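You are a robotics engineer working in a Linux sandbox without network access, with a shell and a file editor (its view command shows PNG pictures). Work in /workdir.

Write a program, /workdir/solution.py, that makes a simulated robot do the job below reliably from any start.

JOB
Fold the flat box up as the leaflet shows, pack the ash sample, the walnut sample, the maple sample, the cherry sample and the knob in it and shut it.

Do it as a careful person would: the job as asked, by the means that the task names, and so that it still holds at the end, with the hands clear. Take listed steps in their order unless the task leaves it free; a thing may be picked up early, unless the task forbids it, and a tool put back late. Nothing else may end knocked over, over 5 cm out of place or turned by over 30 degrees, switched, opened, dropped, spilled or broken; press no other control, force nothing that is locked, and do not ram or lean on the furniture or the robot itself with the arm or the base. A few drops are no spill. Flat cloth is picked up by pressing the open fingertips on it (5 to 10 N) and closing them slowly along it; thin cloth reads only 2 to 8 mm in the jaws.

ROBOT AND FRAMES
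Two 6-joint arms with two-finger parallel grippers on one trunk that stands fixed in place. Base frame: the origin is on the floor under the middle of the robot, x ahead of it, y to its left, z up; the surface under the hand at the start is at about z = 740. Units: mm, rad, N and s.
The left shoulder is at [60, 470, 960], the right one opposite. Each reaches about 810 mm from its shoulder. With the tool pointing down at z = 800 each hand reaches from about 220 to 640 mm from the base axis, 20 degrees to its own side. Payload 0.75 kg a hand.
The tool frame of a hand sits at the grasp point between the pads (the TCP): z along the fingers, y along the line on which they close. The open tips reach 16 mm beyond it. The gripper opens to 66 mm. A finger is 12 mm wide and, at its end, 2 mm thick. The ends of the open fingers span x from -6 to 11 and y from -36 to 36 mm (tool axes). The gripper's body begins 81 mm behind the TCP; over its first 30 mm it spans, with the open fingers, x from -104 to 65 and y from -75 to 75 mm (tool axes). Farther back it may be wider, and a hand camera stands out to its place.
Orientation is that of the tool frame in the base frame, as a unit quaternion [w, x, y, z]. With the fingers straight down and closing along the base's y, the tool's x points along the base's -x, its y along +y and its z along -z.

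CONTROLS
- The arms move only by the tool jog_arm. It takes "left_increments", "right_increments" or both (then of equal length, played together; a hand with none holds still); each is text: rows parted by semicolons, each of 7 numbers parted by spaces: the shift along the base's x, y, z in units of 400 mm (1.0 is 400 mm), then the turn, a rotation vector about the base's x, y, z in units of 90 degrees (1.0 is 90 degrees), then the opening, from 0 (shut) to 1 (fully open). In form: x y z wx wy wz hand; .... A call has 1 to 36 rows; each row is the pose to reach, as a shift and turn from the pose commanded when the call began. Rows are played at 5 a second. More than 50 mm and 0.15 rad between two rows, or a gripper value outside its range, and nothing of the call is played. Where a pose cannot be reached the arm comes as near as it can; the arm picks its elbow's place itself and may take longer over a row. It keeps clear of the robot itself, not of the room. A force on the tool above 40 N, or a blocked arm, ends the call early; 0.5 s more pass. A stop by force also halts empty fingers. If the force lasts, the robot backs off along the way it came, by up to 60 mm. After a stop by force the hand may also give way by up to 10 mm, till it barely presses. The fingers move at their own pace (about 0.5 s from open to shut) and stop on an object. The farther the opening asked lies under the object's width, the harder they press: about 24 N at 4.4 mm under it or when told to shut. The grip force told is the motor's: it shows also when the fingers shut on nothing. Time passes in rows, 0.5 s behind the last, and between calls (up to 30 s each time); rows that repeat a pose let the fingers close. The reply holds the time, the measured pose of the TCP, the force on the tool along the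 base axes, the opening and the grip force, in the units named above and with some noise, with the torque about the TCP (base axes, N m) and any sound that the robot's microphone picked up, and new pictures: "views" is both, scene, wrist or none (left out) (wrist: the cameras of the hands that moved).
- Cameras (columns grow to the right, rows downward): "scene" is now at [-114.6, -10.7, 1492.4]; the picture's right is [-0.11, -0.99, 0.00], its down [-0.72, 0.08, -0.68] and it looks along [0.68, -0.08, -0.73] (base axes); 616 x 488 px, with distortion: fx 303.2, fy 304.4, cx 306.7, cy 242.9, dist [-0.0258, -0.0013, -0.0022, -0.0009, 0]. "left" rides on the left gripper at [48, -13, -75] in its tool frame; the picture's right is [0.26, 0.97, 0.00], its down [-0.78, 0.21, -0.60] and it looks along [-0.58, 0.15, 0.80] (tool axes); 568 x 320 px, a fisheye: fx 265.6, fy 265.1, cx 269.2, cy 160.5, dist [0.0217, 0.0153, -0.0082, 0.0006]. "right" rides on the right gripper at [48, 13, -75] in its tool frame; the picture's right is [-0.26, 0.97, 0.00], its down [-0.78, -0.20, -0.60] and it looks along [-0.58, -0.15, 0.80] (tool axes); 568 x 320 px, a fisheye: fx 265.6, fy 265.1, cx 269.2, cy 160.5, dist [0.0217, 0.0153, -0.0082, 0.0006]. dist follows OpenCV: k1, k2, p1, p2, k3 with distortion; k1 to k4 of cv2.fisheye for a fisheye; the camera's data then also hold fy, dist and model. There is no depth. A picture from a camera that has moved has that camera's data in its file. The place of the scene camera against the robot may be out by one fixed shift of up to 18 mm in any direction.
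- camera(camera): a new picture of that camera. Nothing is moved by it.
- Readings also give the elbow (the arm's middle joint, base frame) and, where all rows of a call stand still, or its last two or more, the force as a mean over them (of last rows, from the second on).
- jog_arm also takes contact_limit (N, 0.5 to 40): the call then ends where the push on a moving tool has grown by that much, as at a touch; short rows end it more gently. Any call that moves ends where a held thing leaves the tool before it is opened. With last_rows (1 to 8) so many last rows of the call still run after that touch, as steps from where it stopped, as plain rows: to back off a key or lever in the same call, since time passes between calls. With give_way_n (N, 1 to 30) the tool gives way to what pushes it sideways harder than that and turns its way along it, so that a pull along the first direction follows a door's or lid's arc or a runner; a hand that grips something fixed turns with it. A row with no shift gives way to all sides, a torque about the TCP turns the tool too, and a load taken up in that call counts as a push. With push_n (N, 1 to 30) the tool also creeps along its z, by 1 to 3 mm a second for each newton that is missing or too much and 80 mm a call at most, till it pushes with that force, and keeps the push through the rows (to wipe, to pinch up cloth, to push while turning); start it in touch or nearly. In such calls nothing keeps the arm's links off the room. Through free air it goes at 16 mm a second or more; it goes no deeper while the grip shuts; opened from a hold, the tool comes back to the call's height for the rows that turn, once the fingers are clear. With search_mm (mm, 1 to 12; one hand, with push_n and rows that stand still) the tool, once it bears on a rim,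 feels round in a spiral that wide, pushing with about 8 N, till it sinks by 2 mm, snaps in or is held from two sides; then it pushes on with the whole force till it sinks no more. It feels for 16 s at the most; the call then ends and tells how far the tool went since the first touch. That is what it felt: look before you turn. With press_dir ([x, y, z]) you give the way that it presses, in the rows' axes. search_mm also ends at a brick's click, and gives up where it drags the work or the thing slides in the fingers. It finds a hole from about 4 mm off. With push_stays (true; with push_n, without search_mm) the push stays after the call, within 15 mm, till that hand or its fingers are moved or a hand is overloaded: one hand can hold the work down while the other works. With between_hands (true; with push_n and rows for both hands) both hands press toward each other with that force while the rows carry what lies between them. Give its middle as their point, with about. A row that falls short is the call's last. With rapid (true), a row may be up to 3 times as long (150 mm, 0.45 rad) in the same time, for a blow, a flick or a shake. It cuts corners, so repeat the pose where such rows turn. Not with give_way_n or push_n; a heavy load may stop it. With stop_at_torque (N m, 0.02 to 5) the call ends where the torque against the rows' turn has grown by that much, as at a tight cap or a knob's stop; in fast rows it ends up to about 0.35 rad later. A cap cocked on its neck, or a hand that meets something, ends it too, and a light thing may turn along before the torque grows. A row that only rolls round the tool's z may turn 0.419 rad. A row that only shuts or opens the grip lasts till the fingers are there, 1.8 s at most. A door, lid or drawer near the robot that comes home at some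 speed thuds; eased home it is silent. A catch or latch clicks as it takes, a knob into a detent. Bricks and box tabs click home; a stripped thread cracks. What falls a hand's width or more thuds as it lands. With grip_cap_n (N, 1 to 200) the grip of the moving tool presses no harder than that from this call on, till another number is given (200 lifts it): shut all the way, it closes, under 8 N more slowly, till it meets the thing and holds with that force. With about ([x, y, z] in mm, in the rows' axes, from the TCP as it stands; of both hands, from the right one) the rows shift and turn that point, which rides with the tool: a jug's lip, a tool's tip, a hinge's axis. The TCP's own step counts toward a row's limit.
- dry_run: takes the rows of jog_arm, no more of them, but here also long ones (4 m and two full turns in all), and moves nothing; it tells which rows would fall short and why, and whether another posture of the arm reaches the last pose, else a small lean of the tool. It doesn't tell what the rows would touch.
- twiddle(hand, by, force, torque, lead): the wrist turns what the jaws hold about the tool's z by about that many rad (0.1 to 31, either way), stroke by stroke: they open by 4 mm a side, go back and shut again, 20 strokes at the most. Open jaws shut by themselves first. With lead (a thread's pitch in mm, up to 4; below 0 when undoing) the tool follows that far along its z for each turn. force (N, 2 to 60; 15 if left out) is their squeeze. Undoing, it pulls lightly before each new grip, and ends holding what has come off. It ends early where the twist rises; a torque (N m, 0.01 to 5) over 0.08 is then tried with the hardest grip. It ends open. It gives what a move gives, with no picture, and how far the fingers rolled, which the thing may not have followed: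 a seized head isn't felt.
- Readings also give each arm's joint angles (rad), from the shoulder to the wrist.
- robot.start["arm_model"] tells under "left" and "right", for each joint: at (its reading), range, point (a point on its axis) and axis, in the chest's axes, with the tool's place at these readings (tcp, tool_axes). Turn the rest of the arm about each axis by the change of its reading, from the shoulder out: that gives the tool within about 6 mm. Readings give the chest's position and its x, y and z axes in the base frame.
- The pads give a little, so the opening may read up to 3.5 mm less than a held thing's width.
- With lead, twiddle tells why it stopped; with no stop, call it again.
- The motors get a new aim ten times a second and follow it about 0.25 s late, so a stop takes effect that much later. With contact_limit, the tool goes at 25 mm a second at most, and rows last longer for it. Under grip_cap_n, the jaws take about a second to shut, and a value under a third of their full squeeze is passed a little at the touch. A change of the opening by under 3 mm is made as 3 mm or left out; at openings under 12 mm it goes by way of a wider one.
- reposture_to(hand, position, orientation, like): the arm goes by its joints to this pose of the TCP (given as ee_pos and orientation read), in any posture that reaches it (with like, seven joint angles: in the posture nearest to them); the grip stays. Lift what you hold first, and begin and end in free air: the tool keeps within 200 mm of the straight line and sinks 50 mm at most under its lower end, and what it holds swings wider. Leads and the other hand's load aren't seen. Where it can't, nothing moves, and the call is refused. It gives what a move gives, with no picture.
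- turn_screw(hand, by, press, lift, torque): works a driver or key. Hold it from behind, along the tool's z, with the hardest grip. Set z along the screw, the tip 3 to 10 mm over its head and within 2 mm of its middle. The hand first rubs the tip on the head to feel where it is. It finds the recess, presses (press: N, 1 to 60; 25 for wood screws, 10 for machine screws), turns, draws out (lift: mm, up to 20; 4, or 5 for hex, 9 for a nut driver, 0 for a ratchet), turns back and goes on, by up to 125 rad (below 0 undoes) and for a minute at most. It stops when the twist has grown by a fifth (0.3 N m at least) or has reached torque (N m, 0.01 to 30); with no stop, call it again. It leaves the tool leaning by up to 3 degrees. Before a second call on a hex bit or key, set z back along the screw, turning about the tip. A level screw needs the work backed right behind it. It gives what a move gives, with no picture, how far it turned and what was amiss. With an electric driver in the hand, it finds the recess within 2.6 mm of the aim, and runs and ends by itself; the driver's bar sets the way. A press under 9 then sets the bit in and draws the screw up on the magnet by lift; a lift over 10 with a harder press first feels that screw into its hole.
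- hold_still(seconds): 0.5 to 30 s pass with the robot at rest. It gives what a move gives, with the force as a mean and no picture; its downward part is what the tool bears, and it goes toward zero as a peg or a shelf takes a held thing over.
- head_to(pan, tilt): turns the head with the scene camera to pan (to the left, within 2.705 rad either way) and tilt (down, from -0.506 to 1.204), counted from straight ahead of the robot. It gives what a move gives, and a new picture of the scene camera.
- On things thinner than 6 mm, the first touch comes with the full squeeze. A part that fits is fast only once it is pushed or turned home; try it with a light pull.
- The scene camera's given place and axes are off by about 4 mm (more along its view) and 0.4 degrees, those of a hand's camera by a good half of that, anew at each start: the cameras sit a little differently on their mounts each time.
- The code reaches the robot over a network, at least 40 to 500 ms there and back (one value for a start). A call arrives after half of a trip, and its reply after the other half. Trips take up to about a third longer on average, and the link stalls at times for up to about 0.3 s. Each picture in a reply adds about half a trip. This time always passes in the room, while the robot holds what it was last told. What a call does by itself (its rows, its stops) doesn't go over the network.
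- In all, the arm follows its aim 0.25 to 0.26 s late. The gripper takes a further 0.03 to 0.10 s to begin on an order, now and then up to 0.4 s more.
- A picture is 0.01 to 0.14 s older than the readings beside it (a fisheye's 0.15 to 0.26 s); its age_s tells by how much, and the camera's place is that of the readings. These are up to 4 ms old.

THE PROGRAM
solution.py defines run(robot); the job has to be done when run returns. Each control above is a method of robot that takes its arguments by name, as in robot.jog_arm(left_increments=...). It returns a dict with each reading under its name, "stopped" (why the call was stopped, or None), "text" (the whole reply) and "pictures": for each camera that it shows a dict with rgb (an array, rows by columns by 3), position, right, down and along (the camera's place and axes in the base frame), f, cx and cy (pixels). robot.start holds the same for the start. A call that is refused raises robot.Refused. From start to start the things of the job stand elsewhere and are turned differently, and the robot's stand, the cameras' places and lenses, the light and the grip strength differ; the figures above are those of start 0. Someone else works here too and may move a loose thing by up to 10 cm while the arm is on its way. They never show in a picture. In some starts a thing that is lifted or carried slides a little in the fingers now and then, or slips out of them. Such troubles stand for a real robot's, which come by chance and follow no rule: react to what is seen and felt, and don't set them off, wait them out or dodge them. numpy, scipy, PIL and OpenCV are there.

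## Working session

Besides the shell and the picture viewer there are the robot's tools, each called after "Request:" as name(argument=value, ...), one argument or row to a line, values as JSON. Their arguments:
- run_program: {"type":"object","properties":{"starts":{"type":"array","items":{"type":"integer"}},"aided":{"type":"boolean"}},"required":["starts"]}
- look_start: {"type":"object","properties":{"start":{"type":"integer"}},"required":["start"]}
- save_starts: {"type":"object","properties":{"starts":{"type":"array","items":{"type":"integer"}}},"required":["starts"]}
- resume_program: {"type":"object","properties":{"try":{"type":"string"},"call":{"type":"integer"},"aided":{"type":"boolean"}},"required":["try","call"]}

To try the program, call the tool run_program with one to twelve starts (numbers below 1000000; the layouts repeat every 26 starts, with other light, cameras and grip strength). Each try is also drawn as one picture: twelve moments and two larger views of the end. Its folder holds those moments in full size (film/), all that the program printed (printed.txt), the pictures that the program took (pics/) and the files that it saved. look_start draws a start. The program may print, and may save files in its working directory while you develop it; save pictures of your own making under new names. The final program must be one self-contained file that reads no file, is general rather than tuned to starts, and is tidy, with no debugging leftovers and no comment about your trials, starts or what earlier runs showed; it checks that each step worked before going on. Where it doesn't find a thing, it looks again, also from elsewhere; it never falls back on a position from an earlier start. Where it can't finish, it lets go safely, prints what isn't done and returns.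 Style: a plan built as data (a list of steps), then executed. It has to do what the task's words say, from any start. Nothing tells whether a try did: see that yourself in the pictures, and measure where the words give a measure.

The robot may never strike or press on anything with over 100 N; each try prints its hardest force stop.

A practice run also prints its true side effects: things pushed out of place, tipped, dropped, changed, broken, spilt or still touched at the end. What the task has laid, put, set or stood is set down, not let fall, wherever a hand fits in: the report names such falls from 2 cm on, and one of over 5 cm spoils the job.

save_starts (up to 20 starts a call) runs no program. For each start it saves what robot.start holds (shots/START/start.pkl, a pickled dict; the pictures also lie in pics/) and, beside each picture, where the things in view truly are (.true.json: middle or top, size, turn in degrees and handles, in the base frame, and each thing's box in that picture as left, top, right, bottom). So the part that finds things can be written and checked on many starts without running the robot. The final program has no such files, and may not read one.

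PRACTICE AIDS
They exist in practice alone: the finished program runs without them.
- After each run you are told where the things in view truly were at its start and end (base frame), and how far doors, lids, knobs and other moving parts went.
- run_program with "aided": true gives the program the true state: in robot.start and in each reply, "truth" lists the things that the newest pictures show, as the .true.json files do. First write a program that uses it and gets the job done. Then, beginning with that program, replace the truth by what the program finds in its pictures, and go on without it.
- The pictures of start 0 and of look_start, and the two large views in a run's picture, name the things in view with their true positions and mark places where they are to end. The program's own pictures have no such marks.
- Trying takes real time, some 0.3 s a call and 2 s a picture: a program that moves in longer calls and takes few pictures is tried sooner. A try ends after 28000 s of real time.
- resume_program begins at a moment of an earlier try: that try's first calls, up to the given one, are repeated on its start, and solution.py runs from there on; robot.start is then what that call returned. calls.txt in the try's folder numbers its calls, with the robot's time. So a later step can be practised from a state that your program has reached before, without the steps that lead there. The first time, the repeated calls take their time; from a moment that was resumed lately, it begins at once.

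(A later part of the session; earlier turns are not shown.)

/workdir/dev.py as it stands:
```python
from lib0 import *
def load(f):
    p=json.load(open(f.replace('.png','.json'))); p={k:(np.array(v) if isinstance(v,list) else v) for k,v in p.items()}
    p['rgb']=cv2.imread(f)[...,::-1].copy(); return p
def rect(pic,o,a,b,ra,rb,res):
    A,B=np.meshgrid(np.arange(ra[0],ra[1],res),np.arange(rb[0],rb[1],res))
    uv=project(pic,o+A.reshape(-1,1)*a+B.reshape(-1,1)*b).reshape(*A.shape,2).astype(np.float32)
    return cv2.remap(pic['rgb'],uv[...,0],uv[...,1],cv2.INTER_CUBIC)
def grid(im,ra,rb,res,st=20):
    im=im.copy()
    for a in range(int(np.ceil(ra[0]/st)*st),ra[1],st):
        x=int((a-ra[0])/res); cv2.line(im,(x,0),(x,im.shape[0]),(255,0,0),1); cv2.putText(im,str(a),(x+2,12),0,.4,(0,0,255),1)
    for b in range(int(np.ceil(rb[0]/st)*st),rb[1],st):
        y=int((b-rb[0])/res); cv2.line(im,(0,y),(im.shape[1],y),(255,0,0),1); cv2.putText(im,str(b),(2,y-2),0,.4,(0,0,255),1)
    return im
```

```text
truly, at the start (base frame, mm): flat box middle [431.0, -215.0, 741.0], turned -179.0 degrees; ash sample middle [331.0, 35.0, 749.0], turned -56.0 degrees; flat box inside top [432.0, -216.0, 743.0], turned -179.0 degrees; walnut sample middle [426.0, 51.0, 749.0], turned -94.0 degrees; maple sample middle [598.0, 55.0, 749.0], turned -74.0 degrees; cherry sample middle [415.0, 126.0, 749.0], turned -91.0 degrees; knob middle [515.0, 127.0, 754.0], turned -86.0 degrees; flat box right side middle [314.0, -216.0, 741.0], turned to 0.0 degrees (shut 90.0, open 0.0); flat box back wall middle [433.0, -332.0, 741.0], turned to -0.0 degrees (shut 90.0, open 0.0); flat box front wall middle [430.0, -97.0, 741.0], turned to -0.0 degrees (shut 90.0, open 0.0); flat box left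 side middle [549.0, -213.0, 741.0], turned to 0.0 degrees (shut 90.0, open 0.0); flat box wall top middle [430.0, -68.0, 741.0], turned to -0.0 degrees (shut 90.0, open 0.0); flat box right back ear middle [316.0, -333.0, 741.0], turned to 0.0 degrees (shut 90.0, open 0.0); flat box right front ear middle [313.0, -98.0, 741.0], turned to -0.0 degrees (shut 90.0, open 0.0); flat box left back ear middle [550.0, -330.0, 741.0], turned to 0.0 degrees (shut 90.0, open 0.0); flat box left front ear middle [547.0, -96.0, 741.0], turned to -0.0 degrees (shut 90.0, open 0.0)
truly, at the end (base frame, mm): flat box middle [414.0, 131.0, 741.0], turned -180.0 degrees; flat box inside top [414.0, 129.0, 743.0], turned -180.0 degrees; flat box wall top middle [413.0, 219.0, 793.0], turned to 88.3 degrees (shut 90.0, open 0.0); flat box front wall middle [413.0, 222.0, 767.0], turned to 89.4 degrees (shut 90.0, open 0.0); flat box inner wall middle [413.0, 215.0, 768.0], turned to 90.9 degrees (shut 90.0, open 0.0); flat box lid flap middle [413.0, 211.0, 770.0], turned to 87.2 degrees (shut 90.0, open 0.0); flat box right lid wing middle [329.0, 126.0, 772.0], turned to 94.8 degrees (shut 90.0, open 0.0); flat box right side middle [322.0, 130.0, 767.0], turned to 89.3 degrees (shut 90.0, open 0.0); flat box lid middle [414.0, 124.0, 792.0], turned to 92.6 degrees (shut 90.0, open 0.0); flat box left side middle [505.0, 131.0, 767.0], turned to 89.9 degrees (shut 90.0, open 0.0); flat box right back ear middle [351.0, 42.0, 767.0], turned to 89.8 degrees (shut 90.0, open 0.0); flat box back wall middle [415.0, 38.0, 767.0], turned to 87.8 degrees (shut 90.0, open 0.0)
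truly, parts that move: flat box right side turns from 90 (shut) to 0 (open) degrees: 0 at the start, 0 to 158.4 on the way, 89.3 at the end; flat box back wall turns from 90 (shut) to 0 (open) degrees: -0 at the start, -0.3 to 90.5 on the way, 87.8 at the end; flat box front wall turns from 90 (shut) to 0 (open) degrees: -0 at the start, -0 to 90.5 on the way, 89.4 at the end; flat box left side turns from 90 (shut) to 0 (open) degrees: 0 at the start, 0 to 160.1 on the way, 89.9 at the end; flat box wall top turns from 90 (shut) to 0 (open) degrees: -0 at the start, -0 to 97.4 on the way, 88.3 at the end; flat box right back ear turns from 90 (shut) to 0 (open) degrees: 0 at the start, -69.6 to 171.3 on the way, 89.8 at the end; flat box right front ear turns from 90 (shut) to 0 (open) degrees: -0 at the start, -69.6 to 156.9 on the way, 89.6 at the end; flat box left back ear turns from 90 (shut) to 0 (open) degrees: 0 at the start, -75.3 to 172 on the way, 92 at the end
The box is folded, packed and shut.

start 204: the program ran to its end; ended at 1279 s after 681 calls; force stops 0; side effects: none; picture: runs/070_start204/film.png
truly, at the start (base frame, mm): flat box middle [382.0, -186.0, 741.0], turned 171.0 degrees; ash sample middle [349.0, 65.0, 749.0], turned -86.0 degrees; flat box inside top [381.0, -187.0, 743.0], turned 171.0 degrees; walnut sample middle [451.0, 62.0, 749.0], turned -117.0 degrees; maple sample middle [578.0, 46.0, 749.0], turned -114.0 degrees; cherry sample middle [382.0, 179.0, 749.0], turned -82.0 degrees; knob middle [551.0, 164.0, 754.0], turned -116.0 degrees; flat box right side middle [266.0, -168.0, 741.0], turned to 0.0 degrees (shut 90.0, open 0.0); flat box right front ear middle [284.0, -52.0, 741.0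], turned to -0.0 degrees (shut 90.0, open 0.0); flat box front wall middle [399.0, -70.0, 741.0], turned to -0.0 degrees (shut 90.0, open 0.0); flat box wall top middle [404.0, -41.0, 741.0], turned to -0.0 degrees (shut 90.0, open 0.0); flat box right back ear middle [248.0, -283.0, 741.0], turned to 0.0 degrees (shut 90.0, open 0.0); flat box inner wall middle [408.0, -13.0, 741.0], turned to -0.0 degrees (shut 90.0, open 0.0); flat box back wall middle [364.0, -302.0, 741.0], turned to -0.0 degrees (shut 90.0, open 0.0); flat box left side middle [497.0, -203.0, 741.0], turned to 0.0 degrees (shut 90.0, open 0.0); flat box left front ear middle [515.0, -87.0, 741.0], turned to -0.0 degrees (shut 90.0, open 0.0)
truly, at the end (base frame, mm): flat box middle [417.0, 132.0, 741.0], turned -179.0 degrees; flat box inside top [417.0, 130.0, 743.0], turned -179.0 degrees; flat box wall top middle [415.0, 221.0, 793.0], turned to 88.4 degrees (shut 90.0, open 0.0); flat box inner wall middle [415.0, 217.0, 768.0], turned to 90.8 degrees (shut 90.0, open 0.0); flat box lid flap middle [415.0, 212.0, 770.0], turned to 87.1 degrees (shut 90.0, open 0.0); flat box right side middle [325.0, 131.0, 767.0], turned to 89.3 degrees (shut 90.0, open 0.0); flat box right lid wing middle [329.0, 127.0, 772.0], turned to 88.5 degrees (shut 90.0, open 0.0); flat box lid middle [417.0, 125.0, 792.0], turned to 92.7 degrees (shut 90.0, open 0.0); flat box left side middle [508.0, 133.0, 767.0], turned to 89.3 degrees (shut 90.0, open 0.0); flat box right back ear middle [355.0, 43.0, 767.0], turned to 89.9 degrees (shut 90.0, open 0.0); flat box back wall middle [418.0, 40.0, 767.0], turned to 87.8 degrees (shut 90.0, open 0.0); leaflet middle [739.0, -265.0, 873.0], turned -86.0 degrees
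truly, parts that move: flat box right side turns from 90 (shut) to 0 (open) degrees: 0 at the start, 0 to 158.9 on the way, 89.3 at the end; flat box right front ear turns from 90 (shut) to 0 (open) degrees: -0 at the start, -71.2 to 155.3 on the way, 89.6 at the end; flat box front wall turns from 90 (shut) to 0 (open) degrees: -0 at the start, -0 to 91.4 on the way, 89.5 at the end; flat box wall top turns from 90 (shut) to 0 (open) degrees: -0 at the start, -0 to 95.4 on the way, 88.4 at the end; flat box right back ear turns from 90 (shut) to 0 (open) degrees: 0 at the start, -71.2 to 171.8 on the way, 89.9 at the end; flat box inner wall turns from 90 (shut) to 0 (open) degrees: -0 at the start, -0 to 109.6 on the way, 90.8 at the end; flat box back wall turns from 90 (shut) to 0 (open) degrees: -0 at the start, -0 to 90.6 on the way, 87.8 at the end; flat box left side turns from 90 (shut) to 0 (open) degrees: 0 at the start, 0 to 160.4 on the way, 89.3 at the end
crease the top of the front wall: the wall top stands at 32 degrees
The box is folded, packed and shut.

start 205: the program ran to its end; ended at 1489 s after 710 calls; force stops 0; side effects: none; picture: runs/070_start205/film.png
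truly, at the start (base frame, mm): flat box middle [478.0, -187.0, 741.0], turned 160.0 degrees; ash sample middle [406.0, 60.0, 749.0], turned -59.0 degrees; flat box inside top [478.0, -188.0, 743.0], turned 160.0 degrees; walnut sample middle [510.0, 64.0, 749.0], turned -117.0 degrees; maple sample middle [611.0, 61.0, 749.0], turned -87.0 degrees; cherry sample middle [461.0, 177.0, 749.0], turned -69.0 degrees; knob middle [568.0, 146.0, 754.0], turned -109.0 degrees; flat box right side middle [368.0, -147.0, 741.0], turned to 0.0 degrees (shut 90.0, open 0.0); flat box right back ear middle [328.0, -257.0, 741.0], turned to 0.0 degrees (shut 90.0, open 0.0); flat box back wall middle [438.0, -297.0, 741.0], turned to -0.0 degrees (shut 90.0, open 0.0); flat box right front ear middle [408.0, -36.0, 741.0], turned to -0.0 degrees (shut 90.0, open 0.0); flat box right lid wing middle [298.0, -369.0, 741.0], turned to 0.0 degrees (shut 90.0, open 0.0); flat box front wall middle [518.0, -77.0, 741.0], turned to -0.0 degrees (shut 90.0, open 0.0); flat box lid middle [400.0, -402.0, 741.0], turned to 0.0 degrees (shut 90.0, open 0.0); flat box wall top middle [528.0, -49.0, 741.0], turned to -0.0 degrees (shut 90.0, open 0.0); flat box left side middle [588.0, -227.0, 741.0], turned to 0.0 degrees (shut 90.0, open 0.0)
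truly, at the end (base frame, mm): flat box middle [424.0, 114.0, 741.0], turned 179.0 degrees; flat box inside top [424.0, 113.0, 743.0], turned 179.0 degrees; flat box wall top middle [425.0, 203.0, 793.0], turned to 88.8 degrees (shut 90.0, open 0.0); flat box front wall middle [425.0, 206.0, 767.0], turned to 89.4 degrees (shut 90.0, open 0.0); flat box lid flap middle [425.0, 195.0, 772.0], turned to 87.6 degrees (shut 90.0, open 0.0); flat box inner wall middle [425.0, 199.0, 768.0], turned to 90.4 degrees (shut 90.0, open 0.0); flat box right lid wing middle [337.0, 112.0, 773.0], turned to 89.2 degrees (shut 90.0, open 0.0); flat box right side middle [332.0, 115.0, 767.0], turned to 89.2 degrees (shut 90.0, open 0.0); flat box lid middle [424.0, 108.0, 793.0], turned to 92.1 degrees (shut 90.0, open 0.0); flat box left side middle [516.0, 113.0, 767.0], turned to 89.2 degrees (shut 90.0, open 0.0); flat box right back ear middle [360.0, 27.0, 767.0], turned to 89.8 degrees (shut 90.0, open 0.0); flat box back wall middle [423.0, 22.0, 767.0], turned to 87.8 degrees (shut 90.0, open 0.0)
truly, parts that move: flat box right side turns from 90 (shut) to 0 (open) degrees: 0 at the start, 0 to 158.2 on the way, 89.2 at the end; flat box right back ear turns from 90 (shut) to 0 (open) degrees: 0 at the start, -68.7 to 169.7 on the way, 89.8 at the end; flat box back wall turns from 90 (shut) to 0 (open) degrees: -0 at the start, -0.2 to 90.6 on the way, 87.8 at the end; flat box right front ear turns from 90 (shut) to 0 (open) degrees: -0 at the start, -68.7 to 156.7 on the way, 89.6 at the end; flat box right lid wing turns from 90 (shut) to 0 (open) degrees: 0 at the start, 0 to 170.5 on the way, 89.2 at the end; flat box front wall turns from 90 (shut) to 0 (open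) degrees: -0 at the start, -0 to 91.4 on the way, 89.4 at the end; flat box lid turns from 90 (shut) to 0 (open) degrees: 0 at the start, -1.2 to 92.1 on the way, 92.1 at the end; flat box wall top turns from 90 (shut) to 0 (open) degrees: -0 at the start, -0 to 96.5 on the way, 88.8 at the end
crease the top of the front wall: the wall top stands at 22 degrees
The box is folded, packed and shut.

start 206: the program ran to its end; ended at 1006 s after 513 calls; force stops 0; side effects: none; picture: runs/070_start206/film.png
truly, at the start (base frame, mm): flat box middle [488.0, -236.0, 741.0], turned -177.0 degrees; ash sample middle [342.0, 50.0, 749.0], turned -97.0 degrees; flat box inside top [488.0, -237.0, 743.0], turned -177.0 degrees; walnut sample middle [476.0, 36.0, 749.0], turned -89.0 degrees; maple sample middle [596.0, 90.0, 749.0], turned -92.0 degrees; cherry sample middle [390.0, 139.0, 749.0], turned -105.0 degrees; knob middle [559.0, 10.0, 754.0], turned -127.0 degrees; flat box right side middle [371.0, -241.0, 741.0], turned to 0.0 degrees (shut 90.0, open 0.0); flat box right front ear middle [366.0, -123.0, 741.0], turned to -0.0 degrees (shut 90.0, open 0.0); flat box front wall middle [482.0, -118.0, 741.0], turned to -0.0 degrees (shut 90.0, open 0.0); flat box wall top middle [481.0, -90.0, 741.0], turned to -0.0 degrees (shut 90.0, open 0.0); flat box inner wall middle [480.0, -61.0, 741.0], turned to -0.0 degrees (shut 90.0, open 0.0); flat box right back ear middle [376.0, -357.0, 741.0], turned to 0.0 degrees (shut 90.0, open 0.0); flat box back wall middle [493.0, -353.0, 741.0], turned to -0.0 degrees (shut 90.0, open 0.0); flat box left side middle [605.0, -230.0, 741.0], turned to 0.0 degrees (shut 90.0, open 0.0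); flat box left front ear middle [599.0, -113.0, 741.0], turned to -0.0 degrees (shut 90.0, open 0.0)
truly, at the end (base frame, mm): flat box middle [418.0, 33.0, 742.0], turned 178.0 degrees; ash sample middle [398.0, 300.0, 749.0], turned 180.0 degrees; flat box inside top [418.0, 31.0, 743.0], turned 178.0 degrees; walnut sample middle [471.0, 302.0, 749.0], turned 180.0 degrees; maple sample middle [542.0, 301.0, 749.0], turned 179.0 degrees; cherry sample middle [326.0, 302.0, 749.0], turned 180.0 degrees; knob middle [614.0, 299.0, 754.0], turned -176.0 degrees; flat box lid flap middle [407.0, -304.0, 742.0], turned to 0.0 degrees (shut 90.0, open 0.0); flat box right lid wing middle [303.0, -196.0, 742.0], turned to 0.0 degrees (shut 90.0, open 0.0); flat box inner wall middle [422.0, 149.0, 812.0], turned to 32.1 degrees (shut 90.0, open 0.0); flat box lid middle [410.0, -197.0, 741.0], turned to 0.0 degrees (shut 90.0, open 0.0); flat box wall top middle [422.0, 157.0, 785.0], turned to 26.6 degrees (shut 90.0, open 0.0); flat box right front ear middle [355.0, 127.0, 770.0], turned to 82.0 degrees (shut 90.0, open 0.0); flat box front wall middle [422.0, 140.0, 762.0], turned to 51.3 degrees (shut 90.0, open 0.0); flat box left lid wing middle [517.0, -204.0, 742.0], turned to 0.0 degrees (shut 90.0, open 0.0); flat box left front ear middle [486.0, 121.0, 769.0], turned to 86.0 degrees (shut 90.0, open 0.0)
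truly, parts that move: flat box right side turns from 90 (shut) to 0 (open) degrees: 0 at the start, 0 to 156.8 on the way, 82.7 at the end; flat box right front ear turns from 90 (shut) to 0 (open) degrees: -0 at the start, -63.6 to 156.4 on the way, 82 at the end; flat box front wall turns from 90 (shut) to 0 (open) degrees: -0 at the start, -0 to 91.1 on the way, 51.3 at the end; flat box wall top turns from 90 (shut) to 0 (open) degrees: -0 at the start, -0 to 58.1 on the way, 26.6 at the end; flat box inner wall turns from 90 (shut) to 0 (open) degrees: -0 at the start, -0 to 124 on the way, 32.1 at the end; flat box right back ear turns from 90 (shut) to 0 (open) degrees: 0 at the start, -63.6 to 172 on the way, 90.7 at the end; flat box back wall turns from 90 (shut) to 0 (open) degrees: -0 at the start, -0.4 to 0.1 on the way, -0 at the end; flat box left side turns from 90 (shut) to 0 (open) degrees: 0 at the start, 0 to 159.7 on the way, 85.3 at the end
crease the top of the front wall: the wall top stands at 41 degrees
roll the inner wall over the ears: the inner wall does not lie against the front wall
roll the inner wall over the ears: the inner wall does not lie against the front wall
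roll the inner wall over the ears: the inner wall does not lie against the front wall
roll the inner wall over the ears: the inner wall does not lie against the front wall
Not done: roll the inner wall over the ears; lock the tabs; fold the far wing; fold the near wing; fold the flap; lift the lid; raise the back wall; pack the ash sample; pack the walnut sample; pack the maple sample; pack the cherry sample; pack the knob; shut the lid

start 207: the program ran to its end; ended at 1383 s after 685 calls; force stops 0; side effects: none; picture: runs/070_start207/film.png
truly, at the start (base frame, mm): flat box middle [415.0, -182.0, 741.0], turned 180.0 degrees; ash sample middle [324.0, 85.0, 749.0], turned -94.0 degrees; flat box inside top [415.0, -184.0, 743.0], turned 180.0 degrees; walnut sample middle [437.0, 77.0, 749.0], turned -89.0 degrees; maple sample middle [585.0, 81.0, 749.0], turned -94.0 degrees; cherry sample middle [436.0, 165.0, 749.0], turned -87.0 degrees; knob middle [512.0, 120.0, 754.0], turned -71.0 degrees; flat box right side middle [298.0, -182.0, 741.0], turned to 0.0 degrees (shut 90.0, open 0.0); flat box right front ear middle [298.0, -64.0, 741.0], turned to -0.0 degrees (shut 90.0, open 0.0); flat box front wall middle [415.0, -65.0, 741.0], turned to -0.0 degrees (shut 90.0, open 0.0); flat box wall top middle [415.0, -36.0, 741.0], turned to -0.0 degrees (shut 90.0, open 0.0); flat box inner wall middle [415.0, -7.0, 741.0], turned to -0.0 degrees (shut 90.0, open 0.0); flat box right back ear middle [298.0, -299.0, 741.0], turned to 0.0 degrees (shut 90.0, open 0.0); flat box back wall middle [415.0, -299.0, 741.0], turned to -0.0 degrees (shut 90.0, open 0.0); flat box left side middle [532.0, -182.0, 741.0], turned to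 0.0 degrees (shut 90.0, open 0.0); flat box left front ear middle [532.0, -65.0, 741.0], turned to -0.0 degrees (shut 90.0, open 0.0)
truly, at the end (base frame, mm): flat box middle [416.0, 126.0, 741.0], turned -179.0 degrees; flat box inside top [416.0, 124.0, 743.0], turned -179.0 degrees; flat box wall top middle [414.0, 214.0, 793.0], turned to 88.0 degrees (shut 90.0, open 0.0); flat box front wall middle [414.0, 217.0, 767.0], turned to 89.4 degrees (shut 90.0, open 0.0); flat box inner wall middle [415.0, 210.0, 768.0], turned to 91.1 degrees (shut 90.0, open 0.0); flat box lid flap middle [415.0, 206.0, 770.0], turned to 87.0 degrees (shut 90.0, open 0.0); flat box right side middle [324.0, 124.0, 767.0], turned to 89.3 degrees (shut 90.0, open 0.0); flat box right lid wing middle [329.0, 120.0, 772.0], turned to 90.9 degrees (shut 90.0, open 0.0); flat box lid middle [416.0, 119.0, 792.0], turned to 92.8 degrees (shut 90.0, open 0.0); flat box left side middle [508.0, 127.0, 767.0], turned to 89.3 degrees (shut 90.0, open 0.0); flat box right back ear middle [354.0, 36.0, 767.0], turned to 89.5 degrees (shut 90.0, open 0.0); flat box back wall middle [417.0, 33.0, 767.0], turned to 87.7 degrees (shut 90.0, open 0.0); leaflet middle [764.0, -246.0, 873.0], turned -106.0 degrees
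truly, parts that move: flat box right side turns from 90 (shut) to 0 (open) degrees: 0 at the start, 0 to 158.2 on the way, 89.3 at the end; flat box right front ear turns from 90 (shut) to 0 (open) degrees: -0 at the start, -68.7 to 156.4 on the way, 89.6 at the end; flat box front wall turns from 90 (shut) to 0 (open) degrees: -0 at the start, -0 to 90.7 on the way, 89.4 at the end; flat box wall top turns from 90 (shut) to 0 (open) degrees: -0 at the start, -0 to 97.5 on the way, 88 at the end; flat box inner wall turns from 90 (shut) to 0 (open) degrees: -0 at the start, -0 to 109.2 on the way, 91.1 at the end; flat box right back ear turns from 90 (shut) to 0 (open) degrees: 0 at the start, -68.7 to 172 on the way, 89.5 at the end; flat box back wall turns from 90 (shut) to 0 (open) degrees: -0 at the start, -0.2 to 90.5 on the way, 87.7 at the end; flat box left side turns from 90 (shut) to 0 (open) degrees: 0 at the start, 0 to 160.7 on the way, 89.3 at the end
The box is folded, packed and shut.

start 208: the program ran to its end; ended at 1335 s after 727 calls; force stops 0; side effects: none; picture: runs/070_start208/film.png
truly, at the start (base frame, mm): flat box middle [487.0, -220.0, 741.0], turned 165.0 degrees; ash sample middle [352.0, 46.0, 749.0], turned -116.0 degrees; flat box inside top [486.0, -222.0, 743.0], turned 165.0 degrees; walnut sample middle [488.0, 50.0, 749.0], turned -113.0 degrees; maple sample middle [623.0, 78.0, 749.0], turned -93.0 degrees; cherry sample middle [423.0, 172.0, 749.0], turned -74.0 degrees; knob middle [562.0, 181.0, 754.0], turned -76.0 degrees; flat box right side middle [373.0, -190.0, 741.0], turned to 0.0 degrees (shut 90.0, open 0.0); flat box right front ear middle [403.0, -77.0, 741.0], turned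 to -0.0 degrees (shut 90.0, open 0.0); flat box right back ear middle [344.0, -303.0, 741.0], turned to 0.0 degrees (shut 90.0, open 0.0); flat box front wall middle [517.0, -107.0, 741.0], turned to -0.0 degrees (shut 90.0, open 0.0); flat box wall top middle [524.0, -79.0, 741.0], turned to -0.0 degrees (shut 90.0, open 0.0); flat box inner wall middle [531.0, -51.0, 741.0], turned to -0.0 degrees (shut 90.0, open 0.0); flat box back wall middle [457.0, -333.0, 741.0], turned to -0.0 degrees (shut 90.0, open 0.0); flat box right lid wing middle [324.0, -418.0, 741.0], turned to 0.0 degrees (shut 90.0, open 0.0); flat box left side middle [600.0, -250.0, 741.0], turned to 0.0 degrees (shut 90.0, open 0.0)
truly, at the end (base frame, mm): flat box middle [410.0, 121.0, 741.0], turned 180.0 degrees; flat box wall top middle [410.0, 209.0, 793.0], turned to 89.0 degrees (shut 90.0, open 0.0); flat box front wall middle [410.0, 212.0, 767.0], turned to 89.4 degrees (shut 90.0, open 0.0); flat box inner wall middle [410.0, 205.0, 768.0], turned to 90.2 degrees (shut 90.0, open 0.0); flat box lid flap middle [410.0, 201.0, 768.0], turned to 86.5 degrees (shut 90.0, open 0.0); flat box right side middle [319.0, 121.0, 767.0], turned to 89.4 degrees (shut 90.0, open 0.0); flat box right lid wing middle [323.0, 117.0, 771.0], turned to 89.5 degrees (shut 90.0, open 0.0); flat box lid middle [410.0, 114.0, 791.0], turned to 93.3 degrees (shut 90.0, open 0.0); flat box left side middle [502.0, 120.0, 767.0], turned to 89.4 degrees (shut 90.0, open 0.0); flat box right back ear middle [347.0, 32.0, 767.0], turned to 89.8 degrees (shut 90.0, open 0.0); flat box back wall middle [410.0, 28.0, 767.0], turned to 87.8 degrees (shut 90.0, open 0.0)
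truly, parts that move: flat box right side turns from 90 (shut) to 0 (open) degrees: 0 at the start, 0 to 158.2 on the way, 89.4 at the end; flat box right front ear turns from 90 (shut) to 0 (open) degrees: -0 at the start, -68.8 to 158.4 on the way, 89.6 at the end; flat box right back ear turns from 90 (shut) to 0 (open) degrees: 0 at the start, -68.8 to 170.4 on the way, 89.8 at the end; flat box front wall turns from 90 (shut) to 0 (open) degrees: -0 at the start, -0 to 90.6 on the way, 89.4 at the end; flat box wall top turns from 90 (shut) to 0 (open) degrees: -0 at the start, -0 to 97.9 on the way, 89 at the end; flat box inner wall turns from 90 (shut) to 0 (open) degrees: -0 at the start, -0 to 109.2 on the way, 90.2 at the end; flat box back wall turns from 90 (shut) to 0 (open) degrees: -0 at the start, -0.1 to 90.5 on the way, 87.8 at the end; flat box right lid wing turns from 90 (shut) to 0 (open) degrees: 0 at the start, 0 to 172 on the way, 89.5 at the end
The box is folded, packed and shut.

start 209: the program ran to its end; ended at 1547 s after 719 calls; force stops 0; side effects: none; picture: runs/070_start209/film.png
truly, at the start (base frame, mm): flat box middle [387.0, -221.0, 741.0], turned 170.0 degrees; ash sample middle [346.0, 66.0, 749.0], turned -91.0 degrees; flat box inside top [387.0, -223.0, 743.0], turned 170.0 degrees; walnut sample middle [445.0, 63.0, 749.0], turned -68.0 degrees; maple sample middle [600.0, 85.0, 749.0], turned -103.0 degrees; cherry sample middle [393.0, 185.0, 749.0], turned -124.0 degrees; knob middle [558.0, 173.0, 754.0], turned -58.0 degrees; flat box right side middle [272.0, -201.0, 741.0], turned to 0.0 degrees (shut 90.0, open 0.0); flat box front wall middle [407.0, -106.0, 741.0], turned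 to -0.0 degrees (shut 90.0, open 0.0); flat box wall top middle [412.0, -77.0, 741.0], turned to -0.0 degrees (shut 90.0, open 0.0); flat box right front ear middle [292.0, -85.0, 741.0], turned to -0.0 degrees (shut 90.0, open 0.0); flat box back wall middle [367.0, -337.0, 741.0], turned to -0.0 degrees (shut 90.0, open 0.0); flat box left side middle [503.0, -241.0, 741.0], turned to 0.0 degrees (shut 90.0, open 0.0); flat box inner wall middle [417.0, -49.0, 741.0], turned to -0.0 degrees (shut 90.0, open 0.0); flat box right back ear middle [252.0, -316.0, 741.0], turned to 0.0 degrees (shut 90.0, open 0.0); flat box left front ear middle [523.0, -125.0, 741.0], turned to -0.0 degrees (shut 90.0, open 0.0)
truly, at the end (base frame, mm): flat box middle [416.0, 122.0, 741.0], turned -180.0 degrees; flat box wall top middle [416.0, 210.0, 793.0], turned to 87.8 degrees (shut 90.0, open 0.0); flat box inner wall middle [416.0, 206.0, 768.0], turned to 91.4 degrees (shut 90.0, open 0.0); flat box lid flap middle [416.0, 202.0, 768.0], turned to 87.0 degrees (shut 90.0, open 0.0); flat box right side middle [325.0, 121.0, 767.0], turned to 89.4 degrees (shut 90.0, open 0.0); flat box right lid wing middle [330.0, 118.0, 771.0], turned to 91.7 degrees (shut 90.0, open 0.0); flat box lid middle [416.0, 115.0, 791.0], turned to 92.9 degrees (shut 90.0, open 0.0); flat box left side middle [508.0, 122.0, 767.0], turned to 89.5 degrees (shut 90.0, open 0.0); flat box right back ear middle [354.0, 33.0, 767.0], turned to 90.3 degrees (shut 90.0, open 0.0); flat box back wall middle [417.0, 29.0, 767.0], turned to 88.2 degrees (shut 90.0, open 0.0)
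truly, parts that move: flat box right side turns from 90 (shut) to 0 (open) degrees: 0 at the start, 0 to 158.3 on the way, 89.4 at the end; flat box front wall turns from 90 (shut) to 0 (open) degrees: -0 at the start, -0 to 91.2 on the way, 89.4 at the end; flat box wall top turns from 90 (shut) to 0 (open) degrees: -0 at the start, -0 to 96.6 on the way, 87.8 at the end; flat box right front ear turns from 90 (shut) to 0 (open) degrees: -0 at the start, -69.6 to 159.5 on the way, 89.6 at the end; flat box back wall turns from 90 (shut) to 0 (open) degrees: -0 at the start, -0.2 to 90.6 on the way, 88.2 at the end; flat box left side turns from 90 (shut) to 0 (open) degrees: 0 at the start, 0 to 160 on the way, 89.5 at the end; flat box inner wall turns from 90 (shut) to 0 (open) degrees: -0 at the start, -0 to 109.3 on the way, 91.4 at the end; flat box right back ear turns from 90 (shut) to 0 (open) degrees: 0 at the start, -69.6 to 172 on the way, 90.3 at the end
crease the top of the front wall: the wall top stands at 34 degrees
The box is folded, packed and shut.

start 210: the program ran to its end; ended at 1444 s after 681 calls; force stops 0; side effects: none; picture: runs/070_start210/film.png
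truly, at the start (base frame, mm): flat box middle [428.0, -236.0, 741.0], turned -174.0 degrees; ash sample middle [310.0, 25.0, 749.0], turned -95.0 degrees; flat box inside top [428.0, -238.0, 743.0], turned -174.0 degrees; walnut sample middle [407.0, 33.0, 749.0], turned -83.0 degrees; maple sample middle [550.0, 11.0, 749.0], turned -78.0 degrees; cherry sample middle [403.0, 142.0, 749.0], turned -96.0 degrees; knob middle [543.0, 102.0, 754.0], turned -83.0 degrees; flat box front wall middle [416.0, -120.0, 741.0], turned to -0.0 degrees (shut 90.0, open 0.0); flat box right side middle [311.0, -248.0, 741.0], turned to 0.0 degrees (shut 90.0, open 0.0); flat box right front ear middle [299.0, -132.0, 741.0], turned to -0.0 degrees (shut 90.0, open 0.0); flat box wall top middle [413.0, -91.0, 741.0], turned to -0.0 degrees (shut 90.0, open 0.0); flat box inner wall middle [410.0, -63.0, 741.0], turned to -0.0 degrees (shut 90.0, open 0.0); flat box left side middle [544.0, -224.0, 741.0], turned to 0.0 degrees (shut 90.0, open 0.0); flat box back wall middle [440.0, -353.0, 741.0], turned to -0.0 degrees (shut 90.0, open 0.0); flat box right back ear middle [324.0, -365.0, 741.0], turned to 0.0 degrees (shut 90.0, open 0.0); flat box left front ear middle [532.0, -107.0, 741.0], turned to -0.0 degrees (shut 90.0, open 0.0)
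truly, at the end (base frame, mm): flat box middle [419.0, 121.0, 741.0], turned 179.0 degrees; flat box inside top [419.0, 120.0, 743.0], turned 179.0 degrees; flat box wall top middle [421.0, 210.0, 793.0], turned to 87.7 degrees (shut 90.0, open 0.0); flat box lid flap middle [421.0, 202.0, 772.0], turned to 87.5 degrees (shut 90.0, open 0.0); flat box inner wall middle [421.0, 206.0, 768.0], turned to 91.5 degrees (shut 90.0, open 0.0); flat box right lid wing middle [332.0, 120.0, 773.0], turned to 89.5 degrees (shut 90.0, open 0.0); flat box right side middle [328.0, 123.0, 767.0], turned to 89.9 degrees (shut 90.0, open 0.0); flat box lid middle [419.0, 114.0, 793.0], turned to 92.2 degrees (shut 90.0, open 0.0); flat box left side middle [511.0, 119.0, 767.0], turned to 90.0 degrees (shut 90.0, open 0.0); flat box back wall middle [417.0, 29.0, 767.0], turned to 87.5 degrees (shut 90.0, open 0.0)
truly, parts that move: flat box front wall turns from 90 (shut) to 0 (open) degrees: -0 at the start, -0 to 90.5 on the way, 89.4 at the end; flat box right side turns from 90 (shut) to 0 (open) degrees: 0 at the start, 0 to 157.9 on the way, 89.9 at the end; flat box right front ear turns from 90 (shut) to 0 (open) degrees: -0 at the start, -67.6 to 157 on the way, 89.6 at the end; flat box wall top turns from 90 (shut) to 0 (open) degrees: -0 at the start, -0 to 97.6 on the way, 87.7 at the end; flat box inner wall turns from 90 (shut) to 0 (open) degrees: -0 at the start, -0 to 109.3 on the way, 91.5 at the end; flat box left side turns from 90 (shut) to 0 (open) degrees: 0 at the start, 0 to 160.4 on the way, 90 at the end; flat box back wall turns from 90 (shut) to 0 (open) degrees: -0 at the start, -0 to 90.5 on the way, 87.5 at the end; flat box right back ear turns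 from 90 (shut) to 0 (open) degrees: 0 at the start, -67.5 to 169.6 on the way, 90.3 at the end
The box is folded, packed and shut.

start 211: the program ran to its end; ended at 1255 s after 683 calls; force stops 0; side effects: none; picture: runs/070_start211/film.png
truly, at the start (base frame, mm): flat box middle [401.0, -197.0, 741.0], turned 171.0 degrees; ash sample middle [341.0, 65.0, 749.0], turned -78.0 degrees; flat box inside top [401.0, -198.0, 743.0], turned 171.0 degrees; walnut sample middle [474.0, 66.0, 749.0], turned -88.0 degrees; maple sample middle [572.0, 39.0, 749.0], turned -123.0 degrees; cherry sample middle [439.0, 189.0, 749.0], turned -123.0 degrees; knob middle [536.0, 127.0, 754.0], turned -94.0 degrees; flat box right front ear middle [304.0, -62.0, 741.0], turned to -0.0 degrees (shut 90.0, open 0.0); flat box right side middle [286.0, -178.0, 741.0], turned to 0.0 degrees (shut 90.0, open 0.0); flat box front wall middle [420.0, -81.0, 741.0], turned to -0.0 degrees (shut 90.0, open 0.0); flat box wall top middle [424.0, -52.0, 741.0], turned to -0.0 degrees (shut 90.0, open 0.0); flat box inner wall middle [429.0, -24.0, 741.0], turned to -0.0 degrees (shut 90.0, open 0.0); flat box right back ear middle [267.0, -293.0, 741.0], turned to 0.0 degrees (shut 90.0, open 0.0); flat box back wall middle [383.0, -312.0, 741.0], turned to -0.0 degrees (shut 90.0, open 0.0); flat box left front ear middle [535.0, -99.0, 741.0], turned to -0.0 degrees (shut 90.0, open 0.0); flat box left side middle [517.0, -215.0, 741.0], turned to 0.0 degrees (shut 90.0, open 0.0)
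truly, at the end (base frame, mm): flat box middle [418.0, 119.0, 741.0], turned 180.0 degrees; flat box inside top [418.0, 118.0, 743.0], turned 180.0 degrees; flat box wall top middle [419.0, 208.0, 793.0], turned to 88.2 degrees (shut 90.0, open 0.0); flat box front wall middle [419.0, 211.0, 767.0], turned to 89.4 degrees (shut 90.0, open 0.0); flat box inner wall middle [418.0, 204.0, 768.0], turned to 91.0 degrees (shut 90.0, open 0.0); flat box lid flap middle [418.0, 200.0, 770.0], turned to 86.9 degrees (shut 90.0, open 0.0); flat box right side middle [327.0, 119.0, 767.0], turned to 89.6 degrees (shut 90.0, open 0.0); flat box right lid wing middle [331.0, 116.0, 772.0], turned to 87.9 degrees (shut 90.0, open 0.0); flat box lid middle [418.0, 112.0, 792.0], turned to 92.8 degrees (shut 90.0, open 0.0); flat box left side middle [510.0, 119.0, 767.0], turned to 89.8 degrees (shut 90.0, open 0.0); flat box right back ear middle [355.0, 31.0, 767.0], turned to 89.4 degrees (shut 90.0, open 0.0); flat box back wall middle [418.0, 27.0, 767.0], turned to 87.6 degrees (shut 90.0, open 0.0)
truly, parts that move: flat box right front ear turns from 90 (shut) to 0 (open) degrees: -0 at the start, -60 to 156 on the way, 89.6 at the end; flat box right side turns from 90 (shut) to 0 (open) degrees: 0 at the start, 0 to 155.7 on the way, 89.6 at the end; flat box front wall turns from 90 (shut) to 0 (open) degrees: -0 at the start, -0 to 90.5 on the way, 89.4 at the end; flat box wall top turns from 90 (shut) to 0 (open) degrees: -0 at the start, -0 to 97.3 on the way, 88.2 at the end; flat box inner wall turns from 90 (shut) to 0 (open) degrees: -0 at the start, -0.8 to 109.3 on the way, 91 at the end; flat box right back ear turns from 90 (shut) to 0 (open) degrees: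 0 at the start, -60 to 172 on the way, 89.4 at the end; flat box back wall turns from 90 (shut) to 0 (open) degrees: -0 at the start, -0.2 to 90.5 on the way, 87.6 at the end; flat box left front ear turns from 90 (shut) to 0 (open) degrees: -0 at the start, -74.9 to 159.9 on the way, 89.6 at the end
The box is folded, packed and shut.
```

```bash
cd /workdir; md5sum solution.py keep/solution_070.py; ls runs | tail -13 | tr '\n' ' '; cat src/dev.py
```

```text
95ec11cc3c46db65c64fb135c2fcc8df  solution.py
95ec11cc3c46db65c64fb135c2fcc8df  keep/solution_070.py
069_start72 070_start200 070_start201 070_start202 070_start203 070_start204 070_start205 070_start206 070_start207 070_start208 070_start209 070_start210 070_start211 

# ---- DEV
import pickle, base64, traceback, time as _time
np.set_printoptions(precision=1, suppress=True, linewidth=220)
TN = {'right side':'near side','left side':'far side','right front ear':'near front ear','left front ear':'far front ear','right back ear':'near back ear','left back ear':'far back ear','right lid wing':'near wing','left lid wing':'far wing','lid flap':'flap'}
def _short(n): return ''.join(w[0] for w in n.split()) if ' ' in n else n
_print, _log = print, open('log.txt', 'w')
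def print(*a):
    _print(*a, file=_log, flush=True); t = ' '.join(map(str, a))
    if not t.startswith((' ', 'OK')): _print(t[:150])
class Spy:
    def __init__(s, robot):
        s.r, s.Refused, s.start, s.n, s.t = robot, robot.Refused, robot.start, 0, robot.start.get('time', 0); s.A = {}; s.was = np.zeros(3); s.T = {}; s.told = {}; s.note(robot.start)
    def note(s, reply):
        s.t = reply.get('time', s.t); s.last = reply
        if any(t['name'] == 'flat box' for t in reply.get('truth', [])): s.F = {t['name']: t for t in reply['truth']}
        for t in reply.get('truth', []):
            s.T[t['name']] = t
            if 'now' in t and t['name'].startswith('flat box '): s.A[TN.get(t['name'][9:], t['name'][9:])] = t['now']
        if reply.get('stopped'): print('   STOP', s.n, reply['stopped'][:150])
        for l in reply['text'].splitlines():
            if l.startswith('heard') or 'short' in l or 'reach' in l: print('   >>', s.n, l[:150])
    def __getattr__(s, name):
        def call(**kw):
            reply = getattr(s.r, name)(**kw); s.n += 1; s.note(reply); return reply
        return call
    def pose(s):
        t = s.F['flat box']; o = np.array(t['centre'][:2]); y = t['yaw'] + 180
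        M = [((0, 0), o)]
        for k, piv, up in (('right side', (-91.5, 0), []), ('left side', (91.5, 0), []), ('front wall', (0, 91.5), []), ('back wall', (0, -91.5), []), ('lid', (0, -142.8), ['back wall']), ('lid flap', (0, -316), ['back wall', 'lid'])):
            if 'flat box ' + k in s.F and all(abs(s.A.get(n, 99)) < 3 for n in up): M.append((piv, np.array(s.F['flat box ' + k]['pivot'][:2])))
        R = about(Z, y); A = np.array([[1, 0, -(R @ [*p, 0])[1]] for p, _ in M] + [[0, 1, (R @ [*p, 0])[0]] for p, _ in M] + [[0, 0, 60]]); e = np.array([c - o - (R @ [*p, 0])[:2] for p, c in M])
        d = np.linalg.lstsq(A, np.r_[e[:, 0], e[:, 1], 0], rcond=None)[0]
        return np.array([*(o + d[:2]), wrap(y + np.degrees(d[2]))])
    def changes(s, who=''):
        told = s.told.setdefault(who, {}); c = {k: v for k, v in s.A.items() if abs(v - told.get(k, 0)) > 1.5}; told.update(c)
        return ' '.join(f'{_short(k)}={v:.0f}' for k, v in c.items())
_look, _adjust, _sight, _put, _find, _lift, _bear = Job.look, adjust, sight, put, find_things, Crease.lift, Crease.bear_down
LASTFIT = [None]
def adjust(*a):
    LASTFIT[0] = r = _adjust(*a); return r
def _err(job):
    e = job.box.pose - job.robot.pose(); g = getattr(job, 'gauge', np.zeros(3))
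    d = about(Z, g[2])[:2, :2] @ (job.box.pose[:2] - getattr(job, 'g0', job.box.pose)[:2]) - (job.box.pose[:2] - getattr(job, 'g0', job.box.pose)[:2])
    return e - g - [*d, 0]
def look(job, *hands, bent=()):
    spy = job.robot; before = job.box.pose.copy()
    try: _look(job, *hands, bent=bent)
    finally:
        if spy.T:
            off = ' '.join(f'{_short(k)} {v:.0f}/{spy.A[k]:.0f}' for k, v in job.box.angles.items() if k in spy.A and (k in bent or abs(v - spy.A[k]) > 5))
            if VERBOSE or bent or norm(_err(job)[:2]) > 2.5 or off: print(f'   look{spy.n} {"".join(h.name[0] for h in hands)} {job.box.pose} err{_err(job)} fit{LASTFIT[0][0]}/{LASTFIT[0][1]} {off}')
        elif bent: print(f'   look{spy.n} {job.box.pose} fit{LASTFIT[0][0]}/{LASTFIT[0][1]}', {_short(k): round(job.box.angles[k]) for k in bent})
Job.look = look
def _terr(job, th):
    t = job.robot.T.get(th.name)
    if t: return np.array([*(th.pose[:2] - t['centre'][:2] - getattr(job, 'gauge', np.zeros(3))[:2]), 0 if th.round else wrap(th.pose[2] - t['yaw'] - 90, 180), t['centre'][2] - th.floor - th.height / 2, t['tilt']])
def sight(job, hand, *a):
    th = hand.body; b = _terr(job, th)
    try: _sight(job, hand, *a)
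    finally:
        if VERBOSE or b is None or np.abs(_terr(job, th)).max() > 3.5: print(f'   sight{job.robot.n} {th.name} {th.pose} before{b} after{_terr(job, th)} fit{LASTFIT[0][0]}/{LASTFIT[0][1]}')
def put(job, th, *a):
    w = job.left.width
    try: _put(job, th, *a)
    finally:
        if VERBOSE or not job.robot.T or np.abs(_terr(job, th)).max() > 3.5: print(f'   put{job.robot.n} {th.name} w{w} err{_terr(job, th)}')
def lift(c, *a):
    try: _lift(c, *a)
    finally: print(f'   lift{c.job.robot.n} squeeze {c.squeeze} rest {c.rest:.0f} hinge {c.hinge} {c.job.robot.changes()}')
Crease.lift = lift
def bear(c, most):
    a = _bear(c, most); print(f'   bent{c.job.robot.n} {a:.0f} torque {c.torque:.0f} F{c.hand.force} {c.job.robot.changes()}'); return a
Crease.bear_down = bear
_play = Rig.play
def play(rig, *a, **k):
    moving = [h for h in rig.hands if h.rows]
    try: _play(rig, *a, **k)
    finally:
        spy = rig.robot; c = spy.changes('trace'); b = ''
        if spy.T:
            b = spy.pose()
            if norm(b - spy.was) > 1.5: spy.was = b
            else: b = ''
        print(f'      {spy.n}', *[f'{h.name[0]}{h.now()} d{h.now() - h.aim()[0]} g{h.width:.0f}' for h in moving], c, b)
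        if TRACE[0]:
            for cam in ('scene', 'left', 'right'):
                p = spy.camera(camera=cam)['pictures'][cam]['rgb']
Rig.play = play
TRACE = [False]
_recover = Job.recover
def recover(job):
    import sys
    if sys.exc_info()[0] not in (None, Setback): print(' ' + traceback.format_exc()); print('CRASH', traceback.format_exc()[-120:])
    _recover(job)
Job.recover = recover
def find_things(job):
    try: _find(job)
    finally:
        for th in job.things.values():
            e = _terr(job, th)
            if e is not None and not th.packed and (norm(e[:2]) > 10 or abs(e[2]) > 16): print(f'   found{job.robot.n} {th.name} {th.pose} err{e}')
def run(robot):
    spy = Spy(robot); job = Job(spy); first = 0
    if STATES and spy.t > 1:
        first, state, calls = pickle.loads(base64.b64decode(STATES[min(STATES, key=lambda t: abs(t - spy.t))]))
        for o, d in zip([job.box, job.left, job.right, *job.things.values()], state['objects']): o.__dict__.update(d)
        job.scene_errors, job.gauge, job.g0, job.rig.clicks, job.rig.calls = state['misc']; spy.n = calls; job.whites = state.get('whites', job.whites)
        if first: job.station, job.hold = PLAN[first - 1].station, PLAN[first - 1].hold if state['held'] else None
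    for number, step in list(enumerate(PLAN))[first:min(LAST + 1, first + STEPS)]:
        TRACE[0] = number in PICS; c0 = _time.process_time()
        try: ok = carry_out(job, step._replace(attempts=ATTEMPTS) if ATTEMPTS and number != 1 else step)
        except Exception: print(' ' + traceback.format_exc()); print('CRASH', number, traceback.format_exc()[-300:]); return
        if number == 0 and spy.T:
            job.gauge, job.g0 = job.box.pose - spy.pose(), job.box.pose.copy(); print('   gauge', job.gauge, 'fit', LASTFIT[0][0].sum(), LASTFIT[0][1].sum())
        print(f'{"OK" if ok else "FAILED"} {number} {step.title} call {spy.n} t {spy.t} cpu {_time.process_time() - c0:.0f}', spy.changes())
        if not ok: break
        objs = [{k: v for k, v in o.__dict__.items() if k not in ('prisms', 'body')} for o in [job.box, job.left, job.right, *job.things.values()]]
        pickle.dump((number + 1, dict(objects=objs, whites=job.whites, held=job.hold is not None, misc=(job.scene_errors, getattr(job, 'gauge', np.zeros(3)), getattr(job, 'g0', np.zeros(3)), job.rig.clicks, job.rig.calls)), spy.n), open(f'state{number}.pkl', 'wb'))
```

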